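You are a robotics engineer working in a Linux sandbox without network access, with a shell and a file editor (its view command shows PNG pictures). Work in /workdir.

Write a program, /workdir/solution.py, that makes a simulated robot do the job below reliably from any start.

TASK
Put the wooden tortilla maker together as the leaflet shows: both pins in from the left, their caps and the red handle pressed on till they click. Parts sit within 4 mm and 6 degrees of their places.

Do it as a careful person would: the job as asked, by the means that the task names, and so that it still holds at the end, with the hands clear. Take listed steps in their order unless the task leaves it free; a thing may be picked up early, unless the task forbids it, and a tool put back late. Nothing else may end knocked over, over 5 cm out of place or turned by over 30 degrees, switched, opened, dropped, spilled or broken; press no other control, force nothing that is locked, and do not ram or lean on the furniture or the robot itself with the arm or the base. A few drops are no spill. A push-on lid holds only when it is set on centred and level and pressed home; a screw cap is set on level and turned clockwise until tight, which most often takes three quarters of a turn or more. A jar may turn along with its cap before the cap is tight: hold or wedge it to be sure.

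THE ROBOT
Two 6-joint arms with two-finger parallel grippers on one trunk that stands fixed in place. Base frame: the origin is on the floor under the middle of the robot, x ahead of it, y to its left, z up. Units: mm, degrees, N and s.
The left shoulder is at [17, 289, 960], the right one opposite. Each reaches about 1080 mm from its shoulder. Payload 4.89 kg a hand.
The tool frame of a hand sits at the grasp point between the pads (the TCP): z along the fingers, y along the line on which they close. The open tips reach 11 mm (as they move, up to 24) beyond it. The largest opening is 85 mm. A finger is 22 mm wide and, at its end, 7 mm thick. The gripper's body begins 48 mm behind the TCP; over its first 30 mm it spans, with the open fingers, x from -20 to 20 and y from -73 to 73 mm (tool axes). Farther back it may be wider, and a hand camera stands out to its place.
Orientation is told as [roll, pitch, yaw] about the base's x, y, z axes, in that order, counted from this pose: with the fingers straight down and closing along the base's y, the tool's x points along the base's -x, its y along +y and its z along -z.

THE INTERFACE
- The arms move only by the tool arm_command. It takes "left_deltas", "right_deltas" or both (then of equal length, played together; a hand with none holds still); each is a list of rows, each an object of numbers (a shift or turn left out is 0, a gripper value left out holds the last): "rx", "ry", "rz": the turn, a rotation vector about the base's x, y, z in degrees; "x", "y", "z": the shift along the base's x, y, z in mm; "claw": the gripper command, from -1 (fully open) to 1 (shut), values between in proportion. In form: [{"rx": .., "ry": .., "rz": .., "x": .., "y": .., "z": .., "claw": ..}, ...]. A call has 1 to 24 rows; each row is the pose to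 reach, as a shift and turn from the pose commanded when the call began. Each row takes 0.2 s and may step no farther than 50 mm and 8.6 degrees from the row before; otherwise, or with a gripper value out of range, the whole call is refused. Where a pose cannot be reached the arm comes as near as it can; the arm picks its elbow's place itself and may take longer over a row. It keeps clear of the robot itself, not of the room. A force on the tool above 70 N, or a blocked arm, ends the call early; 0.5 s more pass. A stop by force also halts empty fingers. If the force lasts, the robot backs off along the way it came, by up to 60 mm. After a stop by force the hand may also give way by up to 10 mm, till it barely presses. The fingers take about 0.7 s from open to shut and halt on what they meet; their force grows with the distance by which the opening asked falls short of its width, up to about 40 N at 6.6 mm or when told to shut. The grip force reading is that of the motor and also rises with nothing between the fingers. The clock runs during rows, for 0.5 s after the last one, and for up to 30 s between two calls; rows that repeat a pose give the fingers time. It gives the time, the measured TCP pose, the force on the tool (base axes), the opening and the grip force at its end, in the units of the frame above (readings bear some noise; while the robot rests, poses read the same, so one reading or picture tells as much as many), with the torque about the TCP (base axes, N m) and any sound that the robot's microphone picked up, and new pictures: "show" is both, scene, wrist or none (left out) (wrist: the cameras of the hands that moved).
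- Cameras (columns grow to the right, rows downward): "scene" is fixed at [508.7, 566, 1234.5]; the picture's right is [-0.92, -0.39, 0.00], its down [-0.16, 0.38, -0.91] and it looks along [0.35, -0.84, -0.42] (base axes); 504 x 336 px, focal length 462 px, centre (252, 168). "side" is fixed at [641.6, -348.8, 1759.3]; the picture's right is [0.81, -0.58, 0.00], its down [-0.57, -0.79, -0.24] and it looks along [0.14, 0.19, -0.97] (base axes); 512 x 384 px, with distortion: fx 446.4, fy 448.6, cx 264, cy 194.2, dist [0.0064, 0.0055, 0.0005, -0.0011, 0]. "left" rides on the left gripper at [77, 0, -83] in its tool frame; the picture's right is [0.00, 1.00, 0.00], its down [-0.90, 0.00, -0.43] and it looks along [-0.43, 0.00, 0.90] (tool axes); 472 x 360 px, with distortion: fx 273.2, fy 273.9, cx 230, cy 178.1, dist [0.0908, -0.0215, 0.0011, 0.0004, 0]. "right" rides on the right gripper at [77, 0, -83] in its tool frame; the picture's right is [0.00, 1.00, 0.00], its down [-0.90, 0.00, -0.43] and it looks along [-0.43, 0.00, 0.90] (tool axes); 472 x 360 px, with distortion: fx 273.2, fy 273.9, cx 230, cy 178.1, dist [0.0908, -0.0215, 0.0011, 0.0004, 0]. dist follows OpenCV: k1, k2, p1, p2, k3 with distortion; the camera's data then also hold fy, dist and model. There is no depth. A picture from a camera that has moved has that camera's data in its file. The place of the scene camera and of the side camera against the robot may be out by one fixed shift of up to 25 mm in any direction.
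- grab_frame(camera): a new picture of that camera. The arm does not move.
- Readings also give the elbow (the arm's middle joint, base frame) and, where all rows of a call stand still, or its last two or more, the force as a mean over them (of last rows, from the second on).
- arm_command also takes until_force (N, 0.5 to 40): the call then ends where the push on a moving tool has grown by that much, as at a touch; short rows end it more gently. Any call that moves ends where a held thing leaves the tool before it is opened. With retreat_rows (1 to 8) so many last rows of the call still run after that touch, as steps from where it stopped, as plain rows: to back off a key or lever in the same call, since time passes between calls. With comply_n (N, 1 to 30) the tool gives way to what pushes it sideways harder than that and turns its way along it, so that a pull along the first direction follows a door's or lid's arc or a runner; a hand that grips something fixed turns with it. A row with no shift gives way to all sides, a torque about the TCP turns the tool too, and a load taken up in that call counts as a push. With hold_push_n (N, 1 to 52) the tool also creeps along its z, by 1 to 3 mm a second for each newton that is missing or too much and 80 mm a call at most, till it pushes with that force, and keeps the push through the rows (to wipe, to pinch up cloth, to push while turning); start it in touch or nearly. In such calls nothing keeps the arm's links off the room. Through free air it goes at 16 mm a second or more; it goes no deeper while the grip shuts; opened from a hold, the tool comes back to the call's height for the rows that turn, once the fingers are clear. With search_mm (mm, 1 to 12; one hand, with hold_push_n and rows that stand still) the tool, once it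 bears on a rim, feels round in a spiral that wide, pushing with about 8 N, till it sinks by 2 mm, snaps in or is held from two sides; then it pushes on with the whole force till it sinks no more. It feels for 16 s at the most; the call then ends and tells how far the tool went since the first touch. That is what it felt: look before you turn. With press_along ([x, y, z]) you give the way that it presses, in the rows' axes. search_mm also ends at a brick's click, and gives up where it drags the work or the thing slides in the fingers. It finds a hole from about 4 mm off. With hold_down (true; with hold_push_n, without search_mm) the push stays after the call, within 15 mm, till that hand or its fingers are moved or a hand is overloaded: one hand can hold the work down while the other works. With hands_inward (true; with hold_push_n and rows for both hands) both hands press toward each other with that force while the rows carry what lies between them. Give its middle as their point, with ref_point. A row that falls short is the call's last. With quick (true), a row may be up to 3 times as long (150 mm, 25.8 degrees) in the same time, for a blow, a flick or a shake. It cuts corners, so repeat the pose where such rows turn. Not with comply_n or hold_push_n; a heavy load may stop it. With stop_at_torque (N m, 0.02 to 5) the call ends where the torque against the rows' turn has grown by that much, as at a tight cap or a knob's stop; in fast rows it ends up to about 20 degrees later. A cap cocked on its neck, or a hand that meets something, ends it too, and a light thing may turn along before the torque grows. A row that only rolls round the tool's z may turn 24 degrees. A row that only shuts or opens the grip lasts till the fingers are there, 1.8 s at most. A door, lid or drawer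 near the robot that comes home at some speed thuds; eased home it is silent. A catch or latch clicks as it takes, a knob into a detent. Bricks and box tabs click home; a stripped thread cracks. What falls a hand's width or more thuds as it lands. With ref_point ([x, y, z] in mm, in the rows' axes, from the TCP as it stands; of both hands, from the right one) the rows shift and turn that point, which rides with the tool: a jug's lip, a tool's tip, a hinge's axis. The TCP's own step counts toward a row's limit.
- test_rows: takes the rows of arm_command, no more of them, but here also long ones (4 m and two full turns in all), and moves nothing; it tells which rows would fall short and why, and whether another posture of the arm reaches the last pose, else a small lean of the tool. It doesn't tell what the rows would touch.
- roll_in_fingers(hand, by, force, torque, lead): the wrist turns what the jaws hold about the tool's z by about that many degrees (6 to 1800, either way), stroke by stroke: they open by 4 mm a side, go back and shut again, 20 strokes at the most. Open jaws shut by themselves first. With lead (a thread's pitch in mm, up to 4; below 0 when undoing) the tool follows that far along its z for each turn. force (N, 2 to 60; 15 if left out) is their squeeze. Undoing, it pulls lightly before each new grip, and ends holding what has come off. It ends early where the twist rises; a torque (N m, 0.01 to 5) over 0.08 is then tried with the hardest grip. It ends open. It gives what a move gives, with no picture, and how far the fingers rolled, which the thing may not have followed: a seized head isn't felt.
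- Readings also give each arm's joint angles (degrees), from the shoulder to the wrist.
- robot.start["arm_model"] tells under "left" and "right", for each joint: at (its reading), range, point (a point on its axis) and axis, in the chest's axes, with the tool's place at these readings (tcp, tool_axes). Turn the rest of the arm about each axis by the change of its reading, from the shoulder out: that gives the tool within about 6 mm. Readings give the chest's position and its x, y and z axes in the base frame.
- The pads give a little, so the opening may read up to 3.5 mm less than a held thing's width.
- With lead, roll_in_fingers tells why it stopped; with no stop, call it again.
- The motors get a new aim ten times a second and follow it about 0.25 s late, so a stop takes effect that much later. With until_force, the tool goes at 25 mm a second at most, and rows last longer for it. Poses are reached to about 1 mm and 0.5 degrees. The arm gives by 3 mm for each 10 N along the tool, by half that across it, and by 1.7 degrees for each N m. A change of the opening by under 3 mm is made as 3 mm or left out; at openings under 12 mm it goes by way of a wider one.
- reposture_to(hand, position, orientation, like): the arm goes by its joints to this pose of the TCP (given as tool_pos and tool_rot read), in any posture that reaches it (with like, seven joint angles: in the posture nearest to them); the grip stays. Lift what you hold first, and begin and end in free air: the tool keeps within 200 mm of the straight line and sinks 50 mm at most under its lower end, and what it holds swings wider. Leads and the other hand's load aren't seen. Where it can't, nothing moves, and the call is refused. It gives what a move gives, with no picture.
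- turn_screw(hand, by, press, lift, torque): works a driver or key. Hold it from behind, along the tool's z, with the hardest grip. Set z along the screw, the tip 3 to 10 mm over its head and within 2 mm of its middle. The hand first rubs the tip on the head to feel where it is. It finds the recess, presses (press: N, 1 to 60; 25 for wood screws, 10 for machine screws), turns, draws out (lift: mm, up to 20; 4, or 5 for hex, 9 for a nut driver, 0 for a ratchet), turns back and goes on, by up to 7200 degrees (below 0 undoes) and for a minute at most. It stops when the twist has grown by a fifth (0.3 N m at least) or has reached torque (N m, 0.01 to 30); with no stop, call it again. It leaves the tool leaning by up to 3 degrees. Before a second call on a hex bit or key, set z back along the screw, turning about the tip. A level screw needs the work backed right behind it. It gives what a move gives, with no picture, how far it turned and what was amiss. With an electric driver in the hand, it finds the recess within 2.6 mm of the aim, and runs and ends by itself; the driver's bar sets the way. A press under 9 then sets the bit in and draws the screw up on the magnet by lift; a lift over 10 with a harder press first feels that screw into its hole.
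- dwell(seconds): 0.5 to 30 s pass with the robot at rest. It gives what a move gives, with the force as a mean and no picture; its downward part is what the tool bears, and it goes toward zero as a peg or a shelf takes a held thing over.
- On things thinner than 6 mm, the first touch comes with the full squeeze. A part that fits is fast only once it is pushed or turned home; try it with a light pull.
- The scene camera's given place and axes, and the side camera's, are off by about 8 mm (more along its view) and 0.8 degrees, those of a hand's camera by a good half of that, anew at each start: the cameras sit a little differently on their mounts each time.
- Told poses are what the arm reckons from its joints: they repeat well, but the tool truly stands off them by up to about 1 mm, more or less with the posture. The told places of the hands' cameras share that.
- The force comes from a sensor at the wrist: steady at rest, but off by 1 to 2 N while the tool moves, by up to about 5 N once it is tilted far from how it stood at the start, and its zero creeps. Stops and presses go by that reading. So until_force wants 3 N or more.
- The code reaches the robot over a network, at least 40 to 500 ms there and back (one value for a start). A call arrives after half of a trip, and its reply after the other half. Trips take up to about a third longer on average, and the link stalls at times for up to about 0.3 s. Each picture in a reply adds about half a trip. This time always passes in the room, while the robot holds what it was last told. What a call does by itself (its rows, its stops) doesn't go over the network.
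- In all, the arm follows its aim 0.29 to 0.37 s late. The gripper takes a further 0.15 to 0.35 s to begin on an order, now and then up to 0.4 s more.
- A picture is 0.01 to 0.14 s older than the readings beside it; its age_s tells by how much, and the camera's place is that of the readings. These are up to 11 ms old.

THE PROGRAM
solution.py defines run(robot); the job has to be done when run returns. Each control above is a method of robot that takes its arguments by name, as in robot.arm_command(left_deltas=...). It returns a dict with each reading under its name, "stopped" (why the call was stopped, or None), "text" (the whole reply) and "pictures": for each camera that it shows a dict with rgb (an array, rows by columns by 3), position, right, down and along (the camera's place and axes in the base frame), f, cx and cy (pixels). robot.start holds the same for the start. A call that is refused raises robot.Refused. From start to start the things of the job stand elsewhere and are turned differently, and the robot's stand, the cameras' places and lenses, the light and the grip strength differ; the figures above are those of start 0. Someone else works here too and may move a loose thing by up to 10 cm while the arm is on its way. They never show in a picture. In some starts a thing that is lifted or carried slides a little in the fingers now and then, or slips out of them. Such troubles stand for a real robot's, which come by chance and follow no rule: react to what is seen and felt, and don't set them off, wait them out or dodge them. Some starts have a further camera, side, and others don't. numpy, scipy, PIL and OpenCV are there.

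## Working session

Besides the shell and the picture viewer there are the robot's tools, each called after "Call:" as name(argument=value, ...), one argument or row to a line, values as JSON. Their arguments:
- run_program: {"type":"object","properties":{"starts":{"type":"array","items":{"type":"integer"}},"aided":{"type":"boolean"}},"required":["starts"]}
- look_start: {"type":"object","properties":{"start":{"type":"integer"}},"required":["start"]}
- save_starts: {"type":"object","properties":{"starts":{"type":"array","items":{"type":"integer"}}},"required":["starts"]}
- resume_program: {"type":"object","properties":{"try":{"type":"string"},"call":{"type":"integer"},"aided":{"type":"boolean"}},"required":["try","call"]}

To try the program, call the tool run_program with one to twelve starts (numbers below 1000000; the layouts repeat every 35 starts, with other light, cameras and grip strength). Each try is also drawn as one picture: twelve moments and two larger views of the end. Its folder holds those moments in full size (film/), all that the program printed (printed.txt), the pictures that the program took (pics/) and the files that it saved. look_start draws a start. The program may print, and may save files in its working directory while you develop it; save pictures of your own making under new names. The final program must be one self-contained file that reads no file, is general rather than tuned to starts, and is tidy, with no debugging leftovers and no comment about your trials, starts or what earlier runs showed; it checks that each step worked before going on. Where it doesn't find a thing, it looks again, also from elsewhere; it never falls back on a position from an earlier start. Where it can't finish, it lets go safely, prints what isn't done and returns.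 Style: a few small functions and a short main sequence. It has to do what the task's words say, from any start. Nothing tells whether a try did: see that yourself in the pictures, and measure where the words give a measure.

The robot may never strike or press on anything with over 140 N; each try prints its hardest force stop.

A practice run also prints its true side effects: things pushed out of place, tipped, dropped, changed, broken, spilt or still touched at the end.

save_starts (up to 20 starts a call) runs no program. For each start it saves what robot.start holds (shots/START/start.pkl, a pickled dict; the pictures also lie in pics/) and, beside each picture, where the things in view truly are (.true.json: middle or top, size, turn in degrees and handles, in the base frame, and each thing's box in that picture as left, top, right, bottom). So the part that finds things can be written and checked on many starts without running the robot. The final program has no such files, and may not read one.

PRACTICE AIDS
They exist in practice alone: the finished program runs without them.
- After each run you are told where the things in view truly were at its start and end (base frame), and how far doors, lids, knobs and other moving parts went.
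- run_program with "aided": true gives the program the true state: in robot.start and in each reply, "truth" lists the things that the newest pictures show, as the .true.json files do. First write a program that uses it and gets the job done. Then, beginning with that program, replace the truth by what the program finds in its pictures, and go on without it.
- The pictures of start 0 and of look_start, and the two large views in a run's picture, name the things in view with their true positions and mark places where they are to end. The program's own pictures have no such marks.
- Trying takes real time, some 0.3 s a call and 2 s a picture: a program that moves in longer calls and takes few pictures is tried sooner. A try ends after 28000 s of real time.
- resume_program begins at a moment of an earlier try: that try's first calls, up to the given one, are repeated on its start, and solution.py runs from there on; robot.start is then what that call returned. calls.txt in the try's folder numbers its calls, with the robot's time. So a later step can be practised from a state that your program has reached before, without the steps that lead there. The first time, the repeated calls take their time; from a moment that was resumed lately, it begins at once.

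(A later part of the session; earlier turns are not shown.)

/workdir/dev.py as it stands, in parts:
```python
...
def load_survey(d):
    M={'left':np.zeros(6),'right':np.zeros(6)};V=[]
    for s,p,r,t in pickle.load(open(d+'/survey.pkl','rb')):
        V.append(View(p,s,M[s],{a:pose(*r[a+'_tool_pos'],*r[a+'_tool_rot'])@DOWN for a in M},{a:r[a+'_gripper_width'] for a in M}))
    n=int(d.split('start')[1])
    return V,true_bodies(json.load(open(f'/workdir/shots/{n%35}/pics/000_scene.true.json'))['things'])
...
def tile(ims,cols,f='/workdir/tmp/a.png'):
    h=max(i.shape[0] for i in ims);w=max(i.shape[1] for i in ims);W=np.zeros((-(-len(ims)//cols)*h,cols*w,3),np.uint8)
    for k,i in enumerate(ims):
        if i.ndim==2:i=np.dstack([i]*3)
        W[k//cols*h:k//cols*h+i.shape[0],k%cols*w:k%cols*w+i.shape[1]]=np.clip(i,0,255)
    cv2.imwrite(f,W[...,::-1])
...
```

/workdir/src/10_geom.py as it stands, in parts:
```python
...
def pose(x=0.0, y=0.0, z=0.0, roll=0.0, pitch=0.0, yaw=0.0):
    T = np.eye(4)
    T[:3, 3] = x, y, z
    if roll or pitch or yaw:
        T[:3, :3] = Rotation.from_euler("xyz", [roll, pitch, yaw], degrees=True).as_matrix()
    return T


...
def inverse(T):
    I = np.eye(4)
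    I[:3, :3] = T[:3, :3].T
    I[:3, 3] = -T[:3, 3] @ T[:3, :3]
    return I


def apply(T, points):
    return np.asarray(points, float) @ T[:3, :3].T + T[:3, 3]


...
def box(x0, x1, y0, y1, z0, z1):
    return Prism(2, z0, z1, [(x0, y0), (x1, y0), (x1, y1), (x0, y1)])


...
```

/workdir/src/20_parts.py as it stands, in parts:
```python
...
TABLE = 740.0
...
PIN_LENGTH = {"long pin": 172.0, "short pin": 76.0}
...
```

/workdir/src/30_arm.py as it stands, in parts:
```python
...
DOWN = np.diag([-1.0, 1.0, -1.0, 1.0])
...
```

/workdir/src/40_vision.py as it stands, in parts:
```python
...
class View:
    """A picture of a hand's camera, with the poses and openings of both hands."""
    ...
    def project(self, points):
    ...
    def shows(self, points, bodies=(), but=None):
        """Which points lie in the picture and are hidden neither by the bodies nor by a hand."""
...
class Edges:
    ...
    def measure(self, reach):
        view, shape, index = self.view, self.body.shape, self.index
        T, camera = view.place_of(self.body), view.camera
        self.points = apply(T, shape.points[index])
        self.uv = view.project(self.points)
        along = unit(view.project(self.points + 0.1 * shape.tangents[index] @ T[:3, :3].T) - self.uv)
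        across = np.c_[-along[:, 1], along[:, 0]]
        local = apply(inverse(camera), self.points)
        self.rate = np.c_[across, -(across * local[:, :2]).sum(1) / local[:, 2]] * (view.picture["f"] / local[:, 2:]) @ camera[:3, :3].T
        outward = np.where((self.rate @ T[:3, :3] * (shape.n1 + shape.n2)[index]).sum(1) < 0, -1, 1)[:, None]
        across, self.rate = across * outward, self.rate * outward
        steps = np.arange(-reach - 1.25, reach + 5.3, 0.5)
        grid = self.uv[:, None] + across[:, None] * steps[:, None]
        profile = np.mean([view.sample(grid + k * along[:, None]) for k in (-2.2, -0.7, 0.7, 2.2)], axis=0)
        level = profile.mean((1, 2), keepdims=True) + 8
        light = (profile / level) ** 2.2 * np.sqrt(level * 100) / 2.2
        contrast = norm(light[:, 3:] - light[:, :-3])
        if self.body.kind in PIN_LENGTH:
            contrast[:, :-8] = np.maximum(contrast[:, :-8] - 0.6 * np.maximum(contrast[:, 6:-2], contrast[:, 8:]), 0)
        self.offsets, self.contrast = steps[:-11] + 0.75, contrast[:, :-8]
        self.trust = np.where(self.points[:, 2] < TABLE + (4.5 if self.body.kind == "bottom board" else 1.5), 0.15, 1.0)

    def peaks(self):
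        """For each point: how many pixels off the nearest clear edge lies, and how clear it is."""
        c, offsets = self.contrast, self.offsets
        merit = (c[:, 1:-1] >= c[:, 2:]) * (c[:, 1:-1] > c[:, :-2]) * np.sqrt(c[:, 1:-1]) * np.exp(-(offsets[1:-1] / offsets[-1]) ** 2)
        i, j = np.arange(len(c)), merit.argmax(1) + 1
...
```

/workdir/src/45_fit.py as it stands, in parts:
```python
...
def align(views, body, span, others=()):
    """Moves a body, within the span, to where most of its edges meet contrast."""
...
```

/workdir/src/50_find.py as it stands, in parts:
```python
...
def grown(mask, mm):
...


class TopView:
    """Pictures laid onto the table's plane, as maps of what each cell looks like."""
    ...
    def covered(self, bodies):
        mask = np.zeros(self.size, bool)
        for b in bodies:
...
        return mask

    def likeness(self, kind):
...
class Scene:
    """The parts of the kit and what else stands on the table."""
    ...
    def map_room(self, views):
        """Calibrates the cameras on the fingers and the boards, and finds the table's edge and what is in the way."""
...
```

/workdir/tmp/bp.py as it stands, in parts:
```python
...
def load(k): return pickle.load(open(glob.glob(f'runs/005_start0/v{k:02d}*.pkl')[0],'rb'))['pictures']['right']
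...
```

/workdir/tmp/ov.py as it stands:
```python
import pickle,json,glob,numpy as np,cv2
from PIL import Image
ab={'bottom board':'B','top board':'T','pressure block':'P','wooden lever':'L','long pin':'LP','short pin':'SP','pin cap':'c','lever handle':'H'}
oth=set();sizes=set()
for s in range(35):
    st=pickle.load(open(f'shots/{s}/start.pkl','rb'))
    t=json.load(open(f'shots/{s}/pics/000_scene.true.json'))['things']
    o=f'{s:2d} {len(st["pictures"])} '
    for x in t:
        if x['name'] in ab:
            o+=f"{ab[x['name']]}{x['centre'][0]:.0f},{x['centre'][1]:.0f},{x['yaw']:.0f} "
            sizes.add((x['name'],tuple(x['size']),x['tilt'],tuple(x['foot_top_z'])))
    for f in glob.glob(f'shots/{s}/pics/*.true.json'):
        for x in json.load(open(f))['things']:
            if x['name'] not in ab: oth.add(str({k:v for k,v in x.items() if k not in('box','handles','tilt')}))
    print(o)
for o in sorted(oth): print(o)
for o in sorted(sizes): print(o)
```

```bash
cd /workdir && cat src/50_find.py dev.py tmp/det.py; cat solution.py | tail -50
```

```text
# ---------------------------------------------------------------- finding parts on the table

CELL = 2.5
FOUND = 0.14
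LEAFLET_WIDTH = 430.0
LYING = {
    "bottom board": pose(), "top board": pose(), "block": pose(), "lever": pose(z=12), "cap": pose(z=9), "handle": pose(z=14),
    "long pin": pose(z=8.8, pitch=1.6), "short pin": pose(z=8.8, pitch=3.7),
}


def lying(kind, x, y, yaw):
    return pose(x, y, TABLE, yaw=yaw) @ LYING[kind]


def silhouette(shape, to_cells, size):
    mask = np.zeros(size, np.uint8)
    for prism in shape.prisms:
        cv2.fillConvexPoly(mask, cv2.convexHull(np.int32(np.round(to_cells(prism.corners)[:, 1::-1] * 16))), 1, shift=4)
    return mask


def grown(mask, mm):
    return cv2.distanceTransform(np.uint8(mask == 0), cv2.DIST_L2, 5) <= mm / CELL


class TopView:
    """Pictures laid onto the table's plane, as maps of what each cell looks like."""

    def __init__(self, views, low, high):
        self.low = np.array(low, float)
        xy = np.stack(np.meshgrid(*(np.arange(a, b, CELL) for a, b in zip(low, high)), indexing="ij"), -1)
        self.xy, self.size = xy, xy.shape[:2]
        points = np.insert(xy, 2, TABLE + 9, axis=2)
        layers = np.array([self.layer(view, points) for view in views])
        count = np.isfinite(layers[..., 0]).sum(0)
        ranked = np.sort(layers, axis=0)
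        middle = [np.take_along_axis(ranked, np.maximum(k, 0)[None, ..., None], 0)[0] for k in ((count - 1) // 2, count // 2)]
        self.seen = count > 0
        self.red_green, self.green_blue, self.light, self.darkness, self.detail = np.moveaxis(np.nan_to_num(np.mean(middle, axis=0)), -1, 0)

    @staticmethod
    def layer(view, points):
        uv, shown = view.project(points), view.shows(points.reshape(-1, 3)).reshape(points.shape[:2])
        log = np.log(view.rgb + 10)
        grey = log.mean(2)
        around = cv2.morphologyEx(cv2.GaussianBlur(grey, (0, 0), 1.5), cv2.MORPH_CLOSE, np.ones((41, 41), np.uint8))
        detail = abs(cv2.GaussianBlur(grey, (0, 0), 0.8) - cv2.GaussianBlur(grey, (0, 0), 2.5))
        maps = log[..., 0] - log[..., 1], log[..., 1] - log[..., 2], grey, around - grey, cv2.GaussianBlur(detail, (0, 0), 1.2)
        layer = np.dstack([view.sample(uv, cv2.GaussianBlur(m, (0, 0), 0.8)) for m in maps])
        plain = shown & (abs(layer[..., 0] + layer[..., 1]) < 0.4)
        if plain.any():
            layer -= np.median(layer[plain], axis=0)
        return np.where(shown[..., None], layer, np.nan)

    def cells(self, points):
        return (points[..., :2] - self.low) / CELL

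    def covered(self, bodies):
        mask = np.zeros(self.size, bool)
        for b in bodies:
            mask |= silhouette(b.shape, lambda p: self.cells(apply(b.world(), p)), self.size) > 0
        return mask

    def likeness(self, kind):
        def ramp(value, start, end):
            return np.clip((value - start) / (end - start), 0, 1)
        warm, red = self.red_green + self.green_blue, self.red_green - self.green_blue
        if kind == "handle":
            return ramp(red, 0.2, 0.6)
        if kind == "block":
            return ramp(self.red_green, 0.05, 0.2) * ramp(red, -0.02, 0.08)
        if kind == "cap":
            return ramp(self.darkness, 0.15, 0.6) * ramp(self.red_green, 0.25, 0.1)
        if kind in PIN_LENGTH:
            return ramp(self.detail, 0.004, 0.04) * ramp(warm, 0.35, 0.2)
        return ramp(warm, 0.12, 0.4) * ramp(red, 0.4, 0.2)

    def guesses(self, kind, taken, count):
        """The poses at which a part's outline best matches the map, away from the bodies already taken."""
        shape, free = SHAPES[kind], ~grown(self.covered(taken), 6) & self.seen
        likeness = np.float32(self.likeness(kind) * free)
        half = int((shape.radius + 16) / CELL)
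        yaws, scores = np.arange(0, 180, 45 if kind == "cap" else 4), []
        for yaw in yaws:
            inside = silhouette(shape, lambda p: apply(pose(yaw=yaw), p - shape.middle) / CELL + half, (2 * half + 1,) * 2)
            around = grown(inside, 14) & ~grown(inside, 4)
            scores.append(cv2.filter2D(likeness, -1, np.float32(inside / inside.sum() - around / around.sum()), borderType=cv2.BORDER_CONSTANT))
        score, yaw = np.max(scores, axis=0) * free, yaws[np.argmax(scores, axis=0)]
        peaks = np.argwhere((score == ndimage.maximum_filter(score, max(7, half // 2))) & (score > 0.2))
        peaks = sorted(map(tuple, peaks), key=lambda cell: -score[cell])[:count]
        return [(score[cell], self.xy[cell], yaw[cell]) for cell in peaks]

    def table_edge(self, before):
        """Where the table begins: the strongest line across the map that lies before the given x."""
        lines = self.likeness("long pin").mean(1) * (self.xy[:, 0, 0] < before)
        rise = np.gradient(ndimage.gaussian_filter1d(np.median(self.light, axis=1), 1.5))
        return self.xy[np.argmax(lines * (0.02 + abs(rise)) * self.seen.mean(1) ** 4), 0, 0]

    def leaflet(self, beyond, boards):
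        """The leaflet's stand, from the bright line of its lower edge."""
        rise = np.clip(np.gradient(ndimage.gaussian_filter(self.light, 1), axis=0), -0.05, 0.05)
        rise = np.float32(rise * self.likeness("long pin") * ~grown(self.covered(boards), 15))
        best = -np.inf, None
        for yaw in range(-20, 21):
            end = np.round(apply(pose(yaw=yaw), [0, LEAFLET_WIDTH / 2 / CELL, 0])[1::-1]).astype(int)
            line = cv2.line(np.zeros((201, 201), np.float32), 100 - end, 100 + end, 1)
            score = cv2.filter2D(rise, -1, line, borderType=cv2.BORDER_CONSTANT) * (self.xy[..., 0] > beyond)
            if score.max() > best[0]:
                best = score.max(), pose(*self.xy.reshape(-1, 2)[score.argmax()], TABLE, yaw=yaw)
        half = LEAFLET_WIDTH / 2 + 30
        return Body("leaflet", best[1], shape=Shape([Prism(1, -half, half, [(0, 0), (130, 290), (300, 290), (300, 0)])], spacing=15))

    def clutter(self, known):
        """Large things on the table that are no part of the kit."""
        busy = np.max([self.likeness(kind) for kind in ("lever", "block", "long pin")], axis=0) > 0.6
        busy = ndimage.binary_fill_holes(busy & ~grown(self.covered(known), 20))
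        labels, count = ndimage.label(grown(~grown(~busy, 13), 10))
        blobs = [np.float32(self.xy[labels == i + 1]) for i in range(count)]
        outlines = [cv2.approxPolyDP(cv2.convexHull(b), 3, True)[:, 0] for b in blobs if len(b) * CELL ** 2 > 11000]
        return [Body("clutter", pose(z=TABLE), shape=Shape([Prism(2, 0, 65, outline)], spacing=10)) for outline in outlines]


def settle(views, body, others, span):
    """Fits a part that lies on the table; returns how well it matches."""
    turn = min(25.0, np.degrees(span / body.shape.radius))
    errors = [view.error.copy() for view in views]
    align(views, body, FLAT * [span, span, 0, 0, 0, turn], others)
    if turn > 8:
        align(views, body, FLAT * [2, 2, 0, 0, 0, turn / 2], others)
    fit(views, {body: FLAT * [3, 3, 0, 0, 0, turn]}, others)
    body.T = lying(body.kind, *body.T[:2, 3], heading(body.T))
    quality = match(views, body, others)
    for view, error in zip(views, errors):
        view.error = error
    return quality


def find(body, views, top, others, span):
    """Sets a part's pose to its best supported place on the table; returns how well that is supported."""
    best_merit, best_pose = 0.0, body.T
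    for likeness, (x, y), yaw in top.guesses(body.kind, [b for b in others if body not in (b, b.on) and not b.hand], 4):
        if likeness * 0.8 < best_merit:
            break
        for turn in {"cap": (0, 45, 90, 135), "block": (0,), "top board": (0, 90, 180, 270)}.get(body.kind, (0, 180)):
            origin = apply(pose(x, y, yaw=yaw + turn), -body.shape.middle)
            body.T = lying(body.kind, *origin[:2], yaw + turn)
            merit = likeness * settle(views, body, others, span)
            vlog("   ", body.kind, round(likeness, 2), round(merit / likeness, 2), body.T[:2, 3].round(), round(heading(body.T)))  #DBG
            if merit > best_merit:
                best_merit, best_pose = merit, body.T
    body.T = best_pose
    return best_merit


class Scene:
    """The parts of the kit and what else stands on the table."""

    AREA = (540, -720), (1220, 340)

    def __init__(self):
        self.parts = [Body(kind, None) for kind in ("bottom board", "top board", "lever", "handle", "block", "cap", "cap", "long pin", "short pin")]
        self.base = self.parts[0]
        self.fixtures = []

    @property
    def bodies(self):
        return [part for part in self.parts if part.T is not None] + self.fixtures

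    @property
    def loose(self):
        return [part for part in self.parts[1:] if part.T is not None and not part.on and not part.hand]

    def map_room(self, views):
        """Calibrates the cameras on the fingers and the boards, and finds the table's edge and what is in the way."""
        fit(views, {}, reaches=(22, 16, 12, 8, 5, 3, 2), calibrate=True)
        top, boards = TopView(views, *self.AREA), []
        for board in self.parts[:2]:
            if find(board, views, top, boards, 18) < FOUND:
                return False
            boards.append(board)
        fit(views, {board: FLAT * 5 for board in boards}, boards, (4, 3, 2, 2), calibrate=True)
        edge = top.table_edge(self.base.T[0, 3] - 110)
        self.fixtures = [Body("floor", pose(edge, 0, TABLE), shape=Shape([box(-400, 0, -1000, 600, -60, -50)], spacing=50)),
                         top.leaflet(self.base.T[0, 3] + 60, boards)]
        self.fixtures += top.clutter(boards + self.fixtures)
        return True

    def find_all(self, views):
        """Finds every part that is neither mounted nor held; those not found lose their pose."""
        top = TopView(views, *self.AREA)
        wanted = [part for part in self.parts if not part.on and not part.hand]
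        for part in wanted:
            part.T = None
        for part in wanted:
            riders = [b for b in self.parts if b.on is part]
            merit = find(part, views, top, self.bodies, 18 if "board" in part.kind else 12 if "pin" in part.kind else 7)
            log("found", part.kind, round(merit, 2), truth_error(part))  #DBG
            if merit < FOUND:
                part.T = None
                if riders:
                    return
import glob,pickle,sys,time,json
for _f in sorted(glob.glob('/workdir/src/[1-8]*.py')): exec(compile(open(_f).read(),_f,'exec'))
NAMES={'bottom board':'bottom board','top board':'top board','pressure block':'block','wooden lever':'lever','long pin':'long pin','short pin':'short pin','pin cap':'cap','lever handle':'handle'}
def true_bodies(things):
    out=[]
    for t in things:
        k=NAMES.get(t['name'])
        if not k: continue
        x,y,z=t['centre'];w=t['yaw']
        if k=='bottom board':T=pose(x,y,740,yaw=w+90)
        elif k=='top board':T=pose(x,y,740,yaw=w+90)@pose(-82.5)
        elif k=='block':T=pose(x,y,740,yaw=w+90)
        elif k=='lever':T=pose(x,y,752,yaw=w+90)@pose(100)
        elif k=='long pin':T=pose(x,y,746.7,0,1.7,w+180)@pose(-79)
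        elif k=='short pin':T=pose(x,y,747,0,3.8,w+180)@pose(-31)
        else:T=pose(x,y,z,yaw=w-90)
        out.append(Body(k,T))
    return out
def load_survey(d):
    M={'left':np.zeros(6),'right':np.zeros(6)};V=[]
    for s,p,r,t in pickle.load(open(d+'/survey.pkl','rb')):
        V.append(View(p,s,M[s],{a:pose(*r[a+'_tool_pos'],*r[a+'_tool_rot'])@DOWN for a in M},{a:r[a+'_gripper_width'] for a in M}))
    n=int(d.split('start')[1])
    return V,true_bodies(json.load(open(f'/workdir/shots/{n%35}/pics/000_scene.true.json'))['things'])
def overlay(v,bodies,sc=2,others=None):
    o=cv2.resize(v.picture['rgb'],None,fx=sc,fy=sc,interpolation=cv2.INTER_CUBIC)
    for b in bodies:
        e=Edges(v,b,bodies if others is None else others)
        for p in v.project(apply(v.place_of(b),b.shape.points[e.index])):
            cv2.circle(o,tuple(np.round((p+.5)*sc-.5).astype(int)),int(sc>2),(0,255,255),-1)
    return o
def tile(ims,cols,f='/workdir/tmp/a.png'):
    h=max(i.shape[0] for i in ims);w=max(i.shape[1] for i in ims);W=np.zeros((-(-len(ims)//cols)*h,cols*w,3),np.uint8)
    for k,i in enumerate(ims):
        if i.ndim==2:i=np.dstack([i]*3)
        W[k//cols*h:k//cols*h+i.shape[0],k%cols*w:k%cols*w+i.shape[1]]=np.clip(i,0,255)
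    cv2.imwrite(f,W[...,::-1])
def log(*a):
    if VERB: print(*a)
VERB=False
def err(b,B):
    t=min((t for t in B if t.kind==b.kind),key=lambda t:norm(t.T[:3,3]-b.T[:3,3]))
    d=apply(b.T,b.shape.middle)-apply(t.T,t.shape.middle);a=wrap(heading(b.T)-heading(t.T))
    if b.kind in('block','cap','handle'):a=wrap(2*a)/2
    return f'{d[0]:.1f},{d[1]:.1f},{a:.0f}'
vlog=log
def truth_error(p):return ''
exec(open('dev.py').read())
VERB=len(sys.argv)>1;ims=[]
for d in sorted(glob.glob('runs/007_start'+(sys.argv[1] if VERB else '*'))):
    V,B=load_survey(d);t0=time.time()
    st=pickle.load(open('shots/%s/start.pkl'%d.split('start')[1],'rb'))
    for v in V:
        s=v.side;C=inverse(pose(*st[s+'_tool_pos'],*st[s+'_tool_rot'])@DOWN)@View(st['pictures'][s],s,0,{},{}).told;v.tools[s]=v.told@inverse(C)
    S=Scene();S.map_room(V);S.find_all(V);F=[p for p in S.parts if p.T is not None]
    print(d[14:],f'{time.time()-t0:.0f}s',' '.join(f'{b.kind[:3]} {err(b,B)}({match(V,b,F):.2f})' for b in F).replace('(0.','(.'),S.fixtures[0].T[0,3])
    top=TopView(V,*S.AREA);im=np.dstack([top.light*150+128]*3)
    for b in S.bodies:
        m=top.covered([b]);im[grown(m,3)&~m]=(255,0,0)
    ims.append(im[::-1,::-1])
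tile(ims,4)
        for T in (A, B):
            lean, yaw = leaning(T)
            bearing = np.degrees(self.bearing(T))
            ends.append(np.r_[T[:3, 3], lean, bearing + wrap(yaw - bearing)])
        change = ends[1] - ends[0]
        count = int(max(norm(change[:3]) / step, (norm(change[3:6]) + abs(change[6])) / turn)) + 1
        stops = ends[0] + np.outer(np.arange(1, count + 1) / count, change)
        return [twist(v[:6]) @ pose(yaw=v[6]) @ DOWN for v in stops]

    def rows(self, poses, start):
        keys = "x", "y", "z", "rx", "ry", "rz"
        return [dict(zip(keys, map(float, np.r_[T[:3, 3] - start[:3, 3], turn_between(start, T)]))) for T in poses]

    def command(self, rows, **options):
        reply = self.robot.arm_command(**{self.side + "_deltas": rows}, **options)
        self.readings.clear()
        self.readings.update(reply)
        return reply

    def follow(self, poses, **options):
        """Runs through the poses; tells whether it got to the last one."""
        start = self.T
        for i in range(0, len(poses), 24):
            batch = poses[i:i + 24]
            if self.command(self.rows(batch, start), **options)["stopped"] or norm(self.T[:3, 3] - batch[-1][:3, 3]) > 6:
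                return False
            start = batch[-1]
        return True

    def move(self, T, step=40, turn=8, **options):
        return self.follow(self.line(self.T, T, step, turn), **options)

    def open_to(self, width):
        self.command([{"claw": float(np.clip(1 - width / 42.5, -1, 1))}])
import pickle
SURVEY = {"right": [(640,-560,1030,-12,-20),(860,-520,990,0,25),(860,-330,990,5,-30),(640,-330,1030,-12,0),(790,-150,1000,0,30)],
          "left": [(620,-110,1030,-12,-25),(790,10,1000,-5,-40),(660,100,1030,-8,20)]}
def run(robot):
    rd = dict(robot.start); out = []
    A = {s: Arm(robot, s, rd) for s in ("left", "right")}
    A["left"].move(pose(560, 300, 1050) @ DOWN)
    for s in ("right", "left"):
        for x, y, z, p, yaw in SURVEY[s]:
            T = pose(x, y, z, 0, p, yaw) @ DOWN
            ok = A[s].move(T)
            if not ok: print(s, x, y, A[s].slack(T), rd["text"][-400:])
            r = robot.grab_frame(camera=s)
            out.append((s, r["pictures"][s], {k: v for k, v in rd.items() if k != "pictures"}, r.get("truth")))
        A[s].move(pose(560, 300 if s == "left" else -520, 1050) @ DOWN)
    pickle.dump(out, open("survey.pkl", "wb"))
```

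View /workdir/start0/pics/000_scene.png

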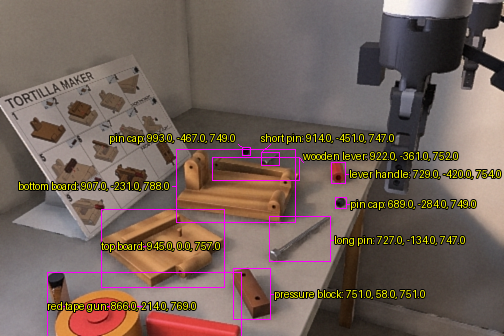

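```bash
cd /workdir && python3 tmp/ov.py; ls runs; cat shots/0/pics/000_scene.true.json | head -c 2500
```

```text
 0 4 B907,-231,-82 T945,0,-111 P751,58,-45 L922,-361,-90 LP727,-134,73 SP914,-451,87 c689,-284,159 c993,-467,-175 H729,-420,-163 
 1 4 B935,-229,-86 T936,-1,-173 P751,-33,-12 L908,-352,-92 LP718,-200,103 SP936,-474,122 c689,-322,-175 c853,-477,-163 H746,-418,-174 
 2 4 B931,-197,-97 T984,-1,91 P807,-2,2 L881,-346,-97 LP751,-130,91 SP960,-451,128 c730,-355,144 c832,-421,-162 H730,-462,158 
 3 4 B945,-212,-101 T986,-5,89 P782,6,-102 L891,-380,-88 LP757,-188,103 SP1060,-391,51 c722,-337,162 c952,-483,-179 H696,-427,159 
 4 4 B924,-231,-98 T985,-3,165 P785,-42,-162 L949,-361,-90 LP681,-106,90 SP942,-493,62 c728,-419,-173 c793,-456,146 H872,-512,172 
 5 4 B819,-270,-87 T902,-54,-171 P708,-49,176 L845,-387,-90 LP662,-219,95 SP993,-496,70 c705,-399,179 c799,-466,-176 H838,-582,155 
 6 4 B893,-232,-82 T964,-6,-83 P813,-21,83 L921,-363,-92 LP733,-207,84 SP963,-488,79 c794,-408,171 c894,-409,-176 H839,-523,146 
 7 4 B893,-211,-76 T1011,8,180 P741,-5,32 L931,-357,-84 LP701,-179,82 SP961,-447,99 c689,-311,171 c764,-376,-173 H797,-480,172 
 8 4 B849,-210,-103 T831,13,-98 P652,63,82 L875,-362,-101 LP657,-139,77 SP906,-488,101 c677,-344,-175 c745,-470,180 H700,-411,-149 
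 9 4 B907,-283,-90 T900,-71,-89 P688,-100,14 L910,-434,-88 LP766,-320,91 SP903,-528,86 c684,-335,166 c859,-564,148 H748,-530,147 
10 4 B913,-291,-88 T972,-57,-24 P735,-17,-173 L938,-415,-88 LP682,-301,92 SP988,-540,66 c738,-439,160 c881,-492,-168 H760,-526,-160 
11 4 B842,-268,-100 T892,-63,-83 P751,-81,-85 L849,-416,-97 LP668,-239,79 SP874,-538,104 c688,-395,161 c791,-538,163 H662,-467,-153 
12 4 B913,-228,-81 T989,-11,-86 P738,29,-126 L906,-369,-91 LP745,-189,92 SP962,-488,67 c798,-409,154 c854,-410,-159 H725,-407,-147 
13 4 B890,-240,-90 T903,-16,173 P749,24,-94 L823,-369,-83 LP709,-155,76 SP929,-466,109 c682,-409,155 c742,-436,173 H744,-504,156 
14 4 B876,-245,-90 T959,-20,-109 P722,-34,144 L882,-375,-90 LP705,-190,89 SP1037,-469,89 c682,-315,155 c780,-458,154 H716,-437,162 
15 4 B906,-216,110 T929,11,-83 P724,50,146 L879,-376,-87 LP726,-171,91 SP972,-456,118 c796,-460,-167 c858,-480,-175 H812,-519,170 
16 4 B914,-249,-80 T984,-45,-96 P794,-83,79 L898,-387,-95 LP706,-209,99 SP1026,-472,108 c811,-494,132 c881,-506,-165 H727,-519,172 
17 4 B941,-215,-82 T921,2,-101 P724,53,-21 L915,-377,-92 LP780,-150,87 SP917,-464,86 c697,-232,-178 c982,-472,134 H820,-507,-158 
18 4 B896,-239,-96 T969,-34,1 P725,56,94 L897,-360,-90 LP716,-157,78 SP907,-445,94 c712,-314,-176 c965,-456,-161 H739,-480,172 
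19 4 B843,-295,-88 T887,-73,95 P708,-14,81 L882,-428,-90 LP688,-261,97 SP892,-522,96 c706,-417,169 c815,-485,136 H813,-558,168 
20 4 B829,-221,-82 T841,0,110 P654,61,-91 L842,-378,-88 LP656,-209,92 SP916,-470,120 c662,-387,178 c702,-390,-159 H708,-453,-170 
21 4 B838,-208,-92 T904,-27,-90 P748,-45,125 L814,-347,-98 LP681,-178,93 SP918,-462,74 c649,-343,175 c779,-433,-172 H733,-425,173 
22 4 B819,-231,-98 T922,4,-94 P695,28,-97 L869,-375,-92 LP652,-163,81 SP886,-497,115 c637,-357,161 c727,-461,152 H685,-413,-178 
23 4 B866,-255,-89 T864,-48,-14 P709,-109,95 L885,-412,-87 LP647,-146,92 SP959,-508,123 c707,-453,132 c870,-458,161 H797,-571,175 
24 4 B832,-220,-85 T950,5,178 P771,44,138 L889,-344,-86 LP642,-144,93 SP959,-452,59 c668,-371,178 c784,-483,-164 H728,-467,147 
25 4 B908,-240,-97 T960,-7,-73 P770,-18,78 L896,-366,-88 LP701,-136,95 SP979,-444,66 c710,-318,179 c886,-419,166 H783,-444,162 
26 4 B939,-235,90 T919,1,177 P756,33,42 L961,-363,-93 LP712,-172,91 SP942,-486,102 c821,-437,-177 c872,-494,179 H700,-438,-155 
27 4 B893,-222,-86 T872,10,4 P715,-12,54 L882,-367,-95 LP715,-184,92 SP963,-472,76 c818,-413,161 c758,-420,133 H706,-407,169 
28 4 B945,-219,-101 T957,-6,-85 P774,56,149 L941,-377,-93 LP760,-152,77 SP1033,-478,76 c735,-287,172 c861,-433,166 H766,-427,-160 
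29 4 B868,-220,-96 T923,0,-89 P727,8,12 L903,-362,-98 LP698,-165,100 SP1035,-460,69 c764,-416,159 c968,-460,-162 H697,-444,-162 
30 4 B938,-272,-73 T975,-35,-99 P805,-56,177 L869,-422,-86 LP763,-265,91 SP982,-512,93 c754,-470,-172 c840,-483,130 H879,-577,-171 
31 4 B927,-298,-91 T938,-68,-170 P760,-88,83 L859,-414,-91 LP712,-271,87 SP982,-542,105 c781,-294,133 c783,-488,151 H732,-477,170 
32 4 B911,-266,71 T973,-38,77 P783,-25,180 L968,-419,-89 LP715,-160,87 SP1037,-520,115 c689,-294,134 c962,-513,-170 H744,-456,-150 
33 4 B940,-226,-75 T932,-7,85 P723,-2,7 L897,-360,-90 LP698,-176,94 SP958,-494,102 c703,-303,160 c866,-471,-178 H776,-496,141 
34 4 B900,-218,109 T935,16,-97 P686,-14,4 L850,-363,-92 LP697,-141,110 SP923,-493,89 c663,-353,-178 c806,-419,170 H688,-448,166 
{'name': 'brown carton right bottom flap', 'centre': [696.0, 405.0, 744.0], 'moves': 'turns', 'axis': [0.0, 1.0, -0.03], 'pivot': [735.0, 405.0, 744.0], 'now': -0.0, 'shut_open': [90.0, 0.0]}
{'name': 'brown carton right bottom flap', 'centre': [746.0, 355.0, 744.0], 'moves': 'turns', 'axis': [0.0, 1.0, -0.03], 'pivot': [785.0, 355.0, 744.0], 'now': -0.0, 'shut_open': [90.0, 0.0]}
{'name': 'brown carton right bottom flap', 'centre': [796.0, 405.0, 744.0], 'moves': 'turns', 'axis': [0.0, 1.0, -0.03], 'pivot': [835.0, 405.0, 744.0], 'now': -0.0, 'shut_open': [90.0, 0.0]}
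{'name': 'red tape gun', 'centre': [816.0, 164.0, 769.0], 'size': [307.0, 125.0, 58.0], 'yaw': 10.0, 'foot_top_z': [740.0, 798.0]}
{'name': 'red tape gun', 'centre': [816.0, 214.0, 769.0], 'size': [307.0, 125.0, 58.0], 'yaw': 10.0, 'foot_top_z': [740.0, 798.0]}
{'name': 'red tape gun', 'centre': [866.0, 164.0, 769.0], 'size': [307.0, 125.0, 58.0], 'yaw': 10.0, 'foot_top_z': [740.0, 798.0]}
{'name': 'red tape gun', 'centre': [866.0, 214.0, 769.0], 'size': [307.0, 125.0, 58.0], 'yaw': 10.0, 'foot_top_z': [740.0, 798.0]}
{'name': 'red tape gun', 'centre': [916.0, 214.0, 769.0], 'size': [307.0, 125.0, 58.0], 'yaw': 10.0, 'foot_top_z': [740.0, 798.0]}
('bottom board', (160.0, 226.0, 95.0), 0, (740.0, 835.0))
('lever handle', (28.0, 28.0, 62.0), 90, (740.0, 768.0))
('long pin', (18.0, 18.0, 186.0), 92, (735.0, 758.0))
('pin cap', (18.0, 18.0, 17.0), 90, (740.0, 758.0))
('pressure block', (92.0, 28.0, 23.0), 0, (740.0, 763.0))
('short pin', (18.0, 18.0, 90.0), 94, (735.0, 759.0))
('top board', (160.0, 189.0, 35.0), 0, (740.0, 775.0))
('wooden lever', (24.0, 24.0, 224.0), 90, (740.0, 764.0))
002_start1
004_start0
005_start0
006_start0
007_start0
007_start1
007_start11
007_start15
007_start2
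007_start20
007_start3
007_start30
007_start34
007_start5
007_start7
007_start8
{"time_s": 0.0, "things": [{"name": "bottom board", "centre": [907.0, -231.0, 788.0], "size": [160.0, 226.0, 95.0], "yaw": -82.0, "tilt": 0, "foot_top_z": [740.0, 835.0], "box": [176, 149, 295, 222]}, {"name": "top board", "centre": [945.0, 0.0, 757.0], "size": [160.0, 189.0, 35.0], "yaw": -111.0, "tilt": 0, "foot_top_z": [740.0, 775.0], "box": [101, 209, 224, 287]}, {"name": "pressure block", "centre": [751.0, 58.0, 751.0], "size": [92.0, 28.0, 23.0], "yaw": -45.0, "tilt": 0, "foot_top_z": [740.0, 763.0], "box": [233, 268, 270, 319]}, {"name": "wooden lever", "centre": [922.0, -361.0, 752.0], "size": [24.0, 24.0, 224.0], "yaw": -90.0, "tilt": 90, "foot_top_z": [740.0, 764.0], "box": [212, 157, 299, 180]}, {"name": "long pin", "centre": [727.0, -134.0, 747.0], "size": [18.0, 18.0, 186.0], "yaw": 73.0, "tilt": 92, "foot_top_z": [735.0, 758.0], "box": [269, 216, 330, 261]}, {"name": "short pin", "centre": [914.0, -451.0, 747.0], "size": [18.0, 18.0, 90.0], "yaw": 87.0, "tilt": 94, "foot_top_z": [735.0, 759.0], "box": [261, 152, 279, 165]}, {"name": "pin cap", "centre": [689.0, -284.0, 749.0], "size": [18.0, 18.0, 17.0], "yaw": 159.0, "tilt": 90, "foot_top_z": [740.0, 758.0], "box": [335, 197, 346, 208]}, {"name": "pin cap", "centre": [993.0, -467.0, 749.0], "size": [18.0, 18.0, 17.0], "yaw": -175.0, "tilt": 90, "foot_top_z": [740.0, 758.0], "box": [242, 147, 250, 155]}, {"name": "lever handle", "centre": [729.0, -420.0, 754.0], "size": [28.0, 28.0, 62.0], "yaw": -163.0, "tilt": 90, "foot_top_z": [740.0, 768.0], "box": [331, 162, 345, 183]}, {"name": "red tape gun", "centre": [866.0, 214.0, 769.0], "size": [307.0, 125.0, 58.0], "yaw": 10.0, "tilt": 0, "foot_top_z": [740.0, 798.0], "handles": [[777.0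, 181.0, 769.0]], "box": [47, 272, 241, 336]}]}
```

```bash
cd /workdir && cat > tmp/lk.py <<'E'
exec(open('dev.py').read())
ims=[]
for n in (0,3,8,20):
    V,B=load_survey(f'runs/007_start{n}')
    st=pickle.load(open(f'shots/{n}/start.pkl','rb'))
    for v in V:
        s=v.side;C=inverse(pose(*st[s+'_tool_pos'],*st[s+'_tool_rot'])@DOWN)@View(st['pictures'][s],s,0,{},{}).told;v.tools[s]=v.told@inverse(C)
    S=Scene();S.map_room(V)
    top=TopView(V,*S.AREA);im=np.dstack([top.likeness('long pin')*255]*3)
    for b in S.bodies:
        m=top.covered([b]);im[grown(m,3)&~m]=(255,0,0)
    ims+=[im[::-1,::-1],V[3].picture['rgb'],V[1].picture['rgb']]
tile(ims,3)
E
python3 tmp/lk.py
```

```text
(no output)
```

View /workdir/tmp/a.png

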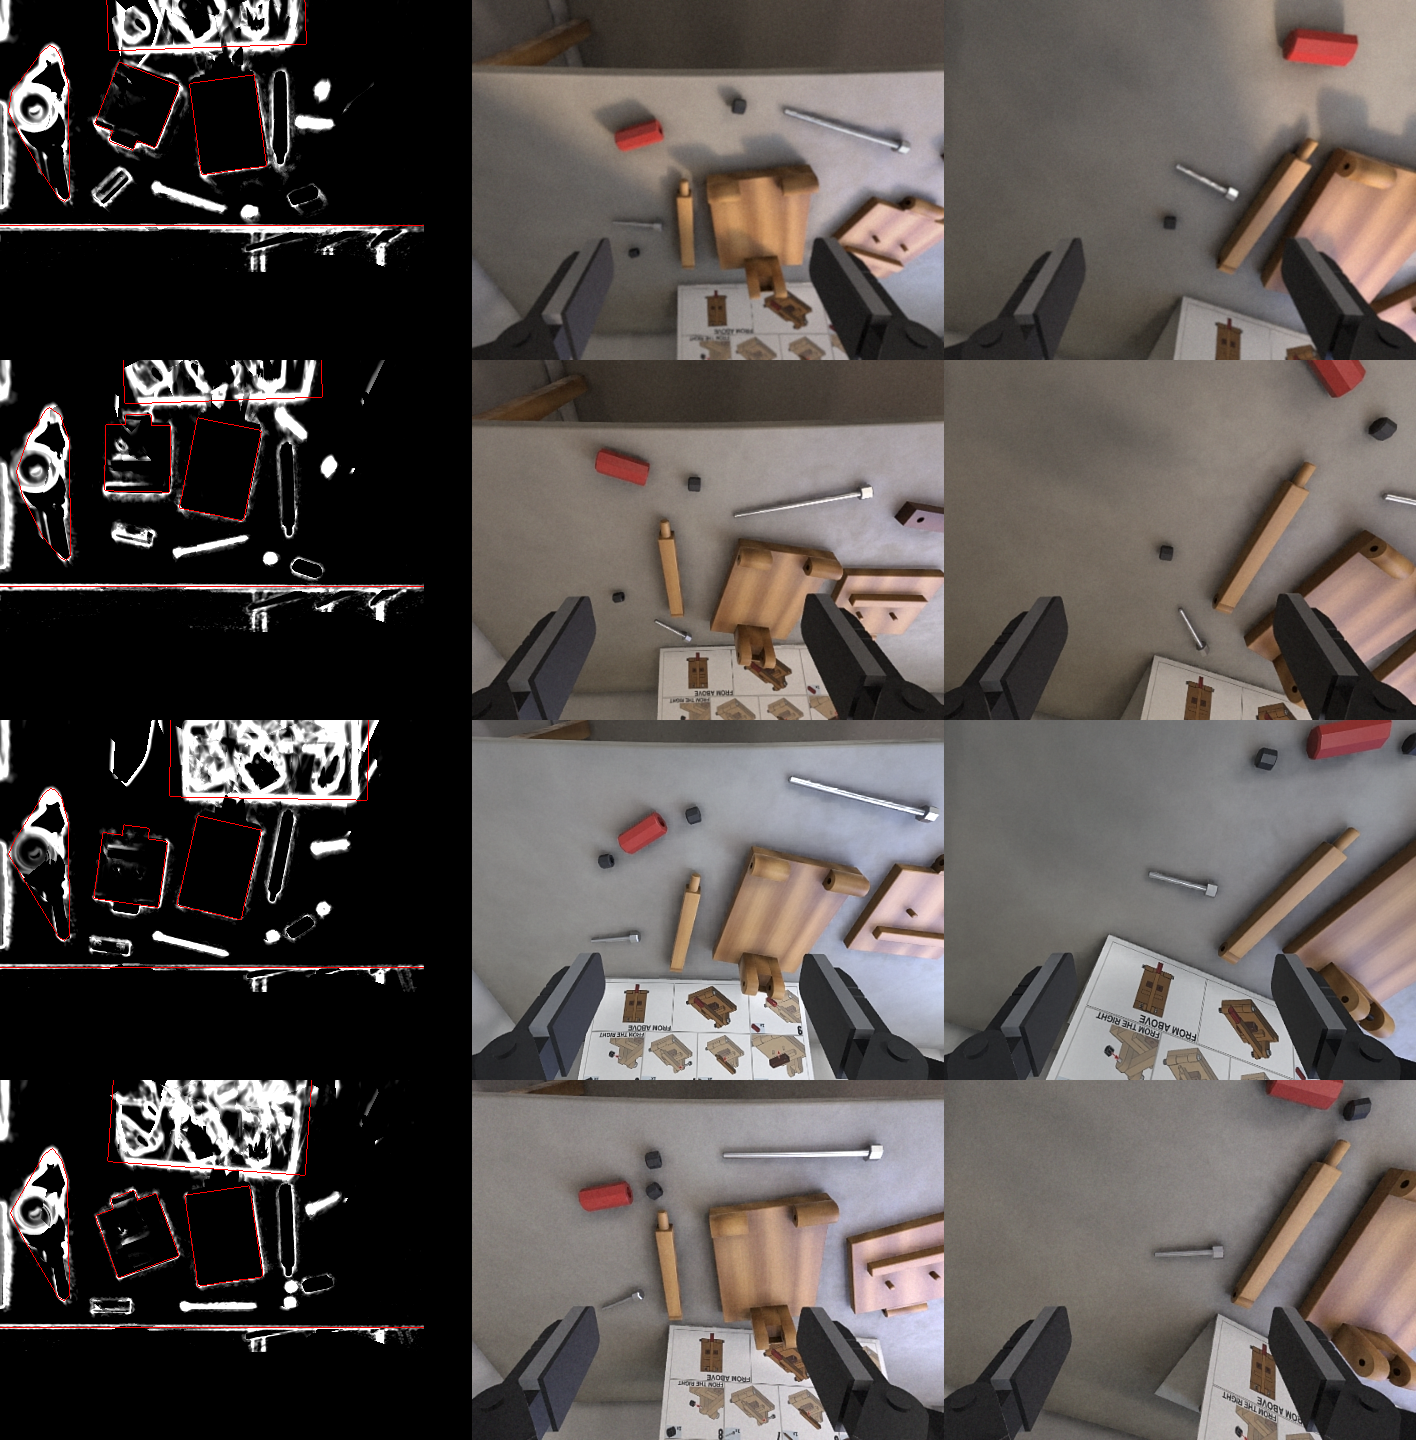

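```bash
cd /workdir && python3 - <<'E'
import re
p='src/50_find.py';s=open(p).read()
s=s.replace("[(0, 0), (130, 290), (300, 290), (300, 0)]","[(-10, 0), (130, 290), (300, 290), (300, 0)]")
s=s.replace("box(-400, 0, -1000, 600, -60, -50)","box(-400, 6, -1000, 600, -60, -50)")
s=s.replace("""    if turn > 8:
        align(views, body, FLAT * [2, 2, 0, 0, 0, turn / 2], others)
""","""    align(views, body, FLAT * ([span, 0.5, 0, 0, 0, 0.5] if body.kind in PIN_LENGTH else [span / 3, span / 3, 0, 0, 0, turn / 2]), others)
""")
open(p,'w').write(s)
p='src/40_vision.py';s=open(p).read()
s=s.replace("""        if self.body.kind in PIN_LENGTH:
            contrast[:, :-8] = np.maximum(contrast[:, :-8] - 0.6 * np.maximum(contrast[:, 6:-2], contrast[:, 8:]), 0)
        self.offsets, self.contrast = steps[:-11] + 0.75, contrast[:, :-8]
        self.trust = np.where(self.points[:, 2] < TABLE + (4.5 if self.body.kind == "bottom board" else 1.5), 0.15, 1.0)
""","""        self.trust = np.where(self.points[:, 2] < TABLE + (4.5 if self.body.kind == "bottom board" else 1.5), 0.15, 1.0)
        if self.body.kind in PIN_LENGTH:
            contrast[:, :-8] = np.maximum(contrast[:, :-8] - 0.6 * np.maximum(contrast[:, 6:-2], contrast[:, 8:]), 0)
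            self.trust *= np.where((abs(shape.tangents[index, 0]) > 0.9) & (shape.points[index, 0] > 0), 0.4, 1.0)
        self.offsets, self.contrast = steps[:-11] + 0.75, contrast[:, :-8]
""")
open(p,'w').write(s)
E
python3 tmp/det.py
```

```text
0 10s bot 0.3,0.0,-0(.76) top -0.1,0.6,-0(.77) lev -0.0,0.3,0(.72) han 0.2,0.8,1(.72) blo 0.4,0.5,-0(.89) cap 0.3,-0.3,12(.56) cap -0.9,0.7,15(.55) lon 0.2,0.1,-1(.52) sho 12.1,789.0,-94(.26) 652.5
1 9s bot 0.0,0.4,0(.77) top 0.2,0.9,-1(.81) lev 0.3,0.4,0(.74) han 0.8,0.5,1(.74) blo 0.7,0.5,0(.85) cap 0.1,1.1,14(.62) cap 0.2,0.8,11(.61) lon 152.2,532.6,-102(.36) sho 237.5,802.4,-131(.34) 650.0
11 9s bot 0.5,-0.8,-0(.75) top 0.6,-0.0,-0(.76) lev 0.1,0.0,0(.74) han -0.4,0.1,2(.73) blo 0.2,-0.3,0(.88) cap 0.1,-0.3,12(.61) cap 0.7,-0.3,12(.58) lon 4.4,11.7,177(.37) sho -5.8,-0.7,-2(.41) 602.5
15 9s bot 0.0,0.8,-0(.76) top -0.0,-0.4,0(.74) lev 0.4,-0.1,-0(.73) han -0.1,0.3,1(.78) blo -0.3,-0.2,0(.88) cap -0.1,0.7,12(.63) cap -0.1,0.8,12(.58) lon 1.1,0.3,-0(.38) sho -48.5,792.9,-125(.29) 650.0
2 10s bot -0.2,0.6,0(.76) top -0.4,-0.5,0(.79) lev -0.6,0.8,-0(.73) han -0.1,1.1,1(.73) blo -0.6,-0.1,-0(.81) cap -0.1,0.4,11(.58) cap -0.5,1.2,11(.60) lon -4.1,16.0,176(.38) sho -237.1,784.5,-135(.40) 650.0
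20 9s bot -0.1,0.3,0(.77) top 0.3,0.2,0(.80) lev -0.6,0.6,0(.76) han -0.2,0.8,2(.71) blo -0.0,0.5,0(.84) cap -0.6,0.4,12(.67) cap -0.8,0.9,13(.64) lon -3.2,1.5,-4(.37) sho -6.8,-2.2,-1(.39) 597.5
3 9s bot 0.6,-0.5,-0(.74) top 0.1,-0.8,-0(.81) lev 1.2,0.4,-0(.72) han 0.7,-0.0,2(.77) blo 0.9,-0.9,-0(.84) cap 0.6,-0.3,13(.61) cap 0.3,-0.6,12(.58) lon 122.6,521.0,82(.43) sho -305.9,248.7,54(.32) 650.0
30 9s bot 0.2,0.5,-0(.75) top 0.6,-0.1,0(.75) lev 0.7,0.4,-0(.72) han -0.0,1.7,1(.82) blo 0.0,-0.3,0(.78) cap 0.7,0.8,12(.71) cap -0.2,0.4,13(.61) lon 1.5,12.7,-1(.28) sho -5.8,1.1,-1(.38) 652.5
34 10s bot 0.1,0.4,-0(.75) top 0.1,1.1,1(.78) lev 0.7,1.1,-0(.71) han -0.1,0.7,1(.66) blo 0.3,-0.2,-0(.81) cap -0.0,1.2,14(.57) cap -0.2,0.7,13(.67) lon 126.5,474.7,-109(.30) sho 252.3,833.9,89(.38) 602.5
5 9s bot -1.1,1.0,-0(.79) top -0.2,0.7,0(.84) lev -0.4,0.3,-1(.75) han -0.0,1.4,1(.73) blo -0.6,0.3,0(.87) cap -1.0,0.8,11(.64) cap -0.6,0.9,14(.62) lon -1.1,0.1,-2(.39) sho 194.7,785.2,107(.40) 602.5
7 9s bot -0.6,0.0,0(.72) top 0.0,-0.0,-1(.80) lev -0.4,-0.2,-0(.71) han -0.1,0.0,1(.77) blo 0.6,-0.8,-0(.80) cap 0.1,-0.0,12(.57) cap -0.2,0.3,9(.54) lon 3.0,9.0,176(.31) sho -36.7,783.2,-101(.27) 650.0
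8 9s bot 0.6,0.6,0(.76) top -15.8,3.2,0(.40) lev 0.5,0.7,-0(.76) han 0.4,0.7,2(.83) blo 1.1,0.6,0(.88) cap 0.3,1.5,13(.64) cap 0.7,0.8,13(.61) lon -1.4,1.4,-1(.37) sho -40.0,824.9,-100(.27) 597.5
```

```bash
cd /workdir && cat >> dev.py <<'E'
def survey(n):
    V,B=load_survey(f'/workdir/runs/007_start{n}')
    st=pickle.load(open(f'/workdir/shots/{n}/start.pkl','rb'))
    for v in V:
        s=v.side;C=inverse(pose(*st[s+'_tool_pos'],*st[s+'_tool_rot'])@DOWN)@View(st['pictures'][s],s,0,{},{}).told;v.tools[s]=v.told@inverse(C)
    return V,B
E
cat > tmp/lk.py <<'E'
exec(open('dev.py').read())
ims=[]
for n in (11,20,30,7):
    V,B=survey(n)
    S=Scene();S.map_room(V)
    for b in B:
        if 'pin' not in b.kind: continue
        x,y=np.meshgrid(np.arange(-30,195,.5),np.arange(-20,20,.5))
        P=apply(b.T,np.stack([x,y,0*x],-1));k=0
        for v in V:
            if v.shows(apply(b.T,b.shape.points)).mean()>.8 and k<3:
                ims.append(cv2.remap(v.picture['rgb'],*np.float32(v.project(P)).transpose(2,0,1),cv2.INTER_CUBIC));k+=1
        ims+=[np.zeros((1,1,3))]*(3-k)
tile(ims,3)
E
python3 tmp/lk.py
```

```text
(no output)
```

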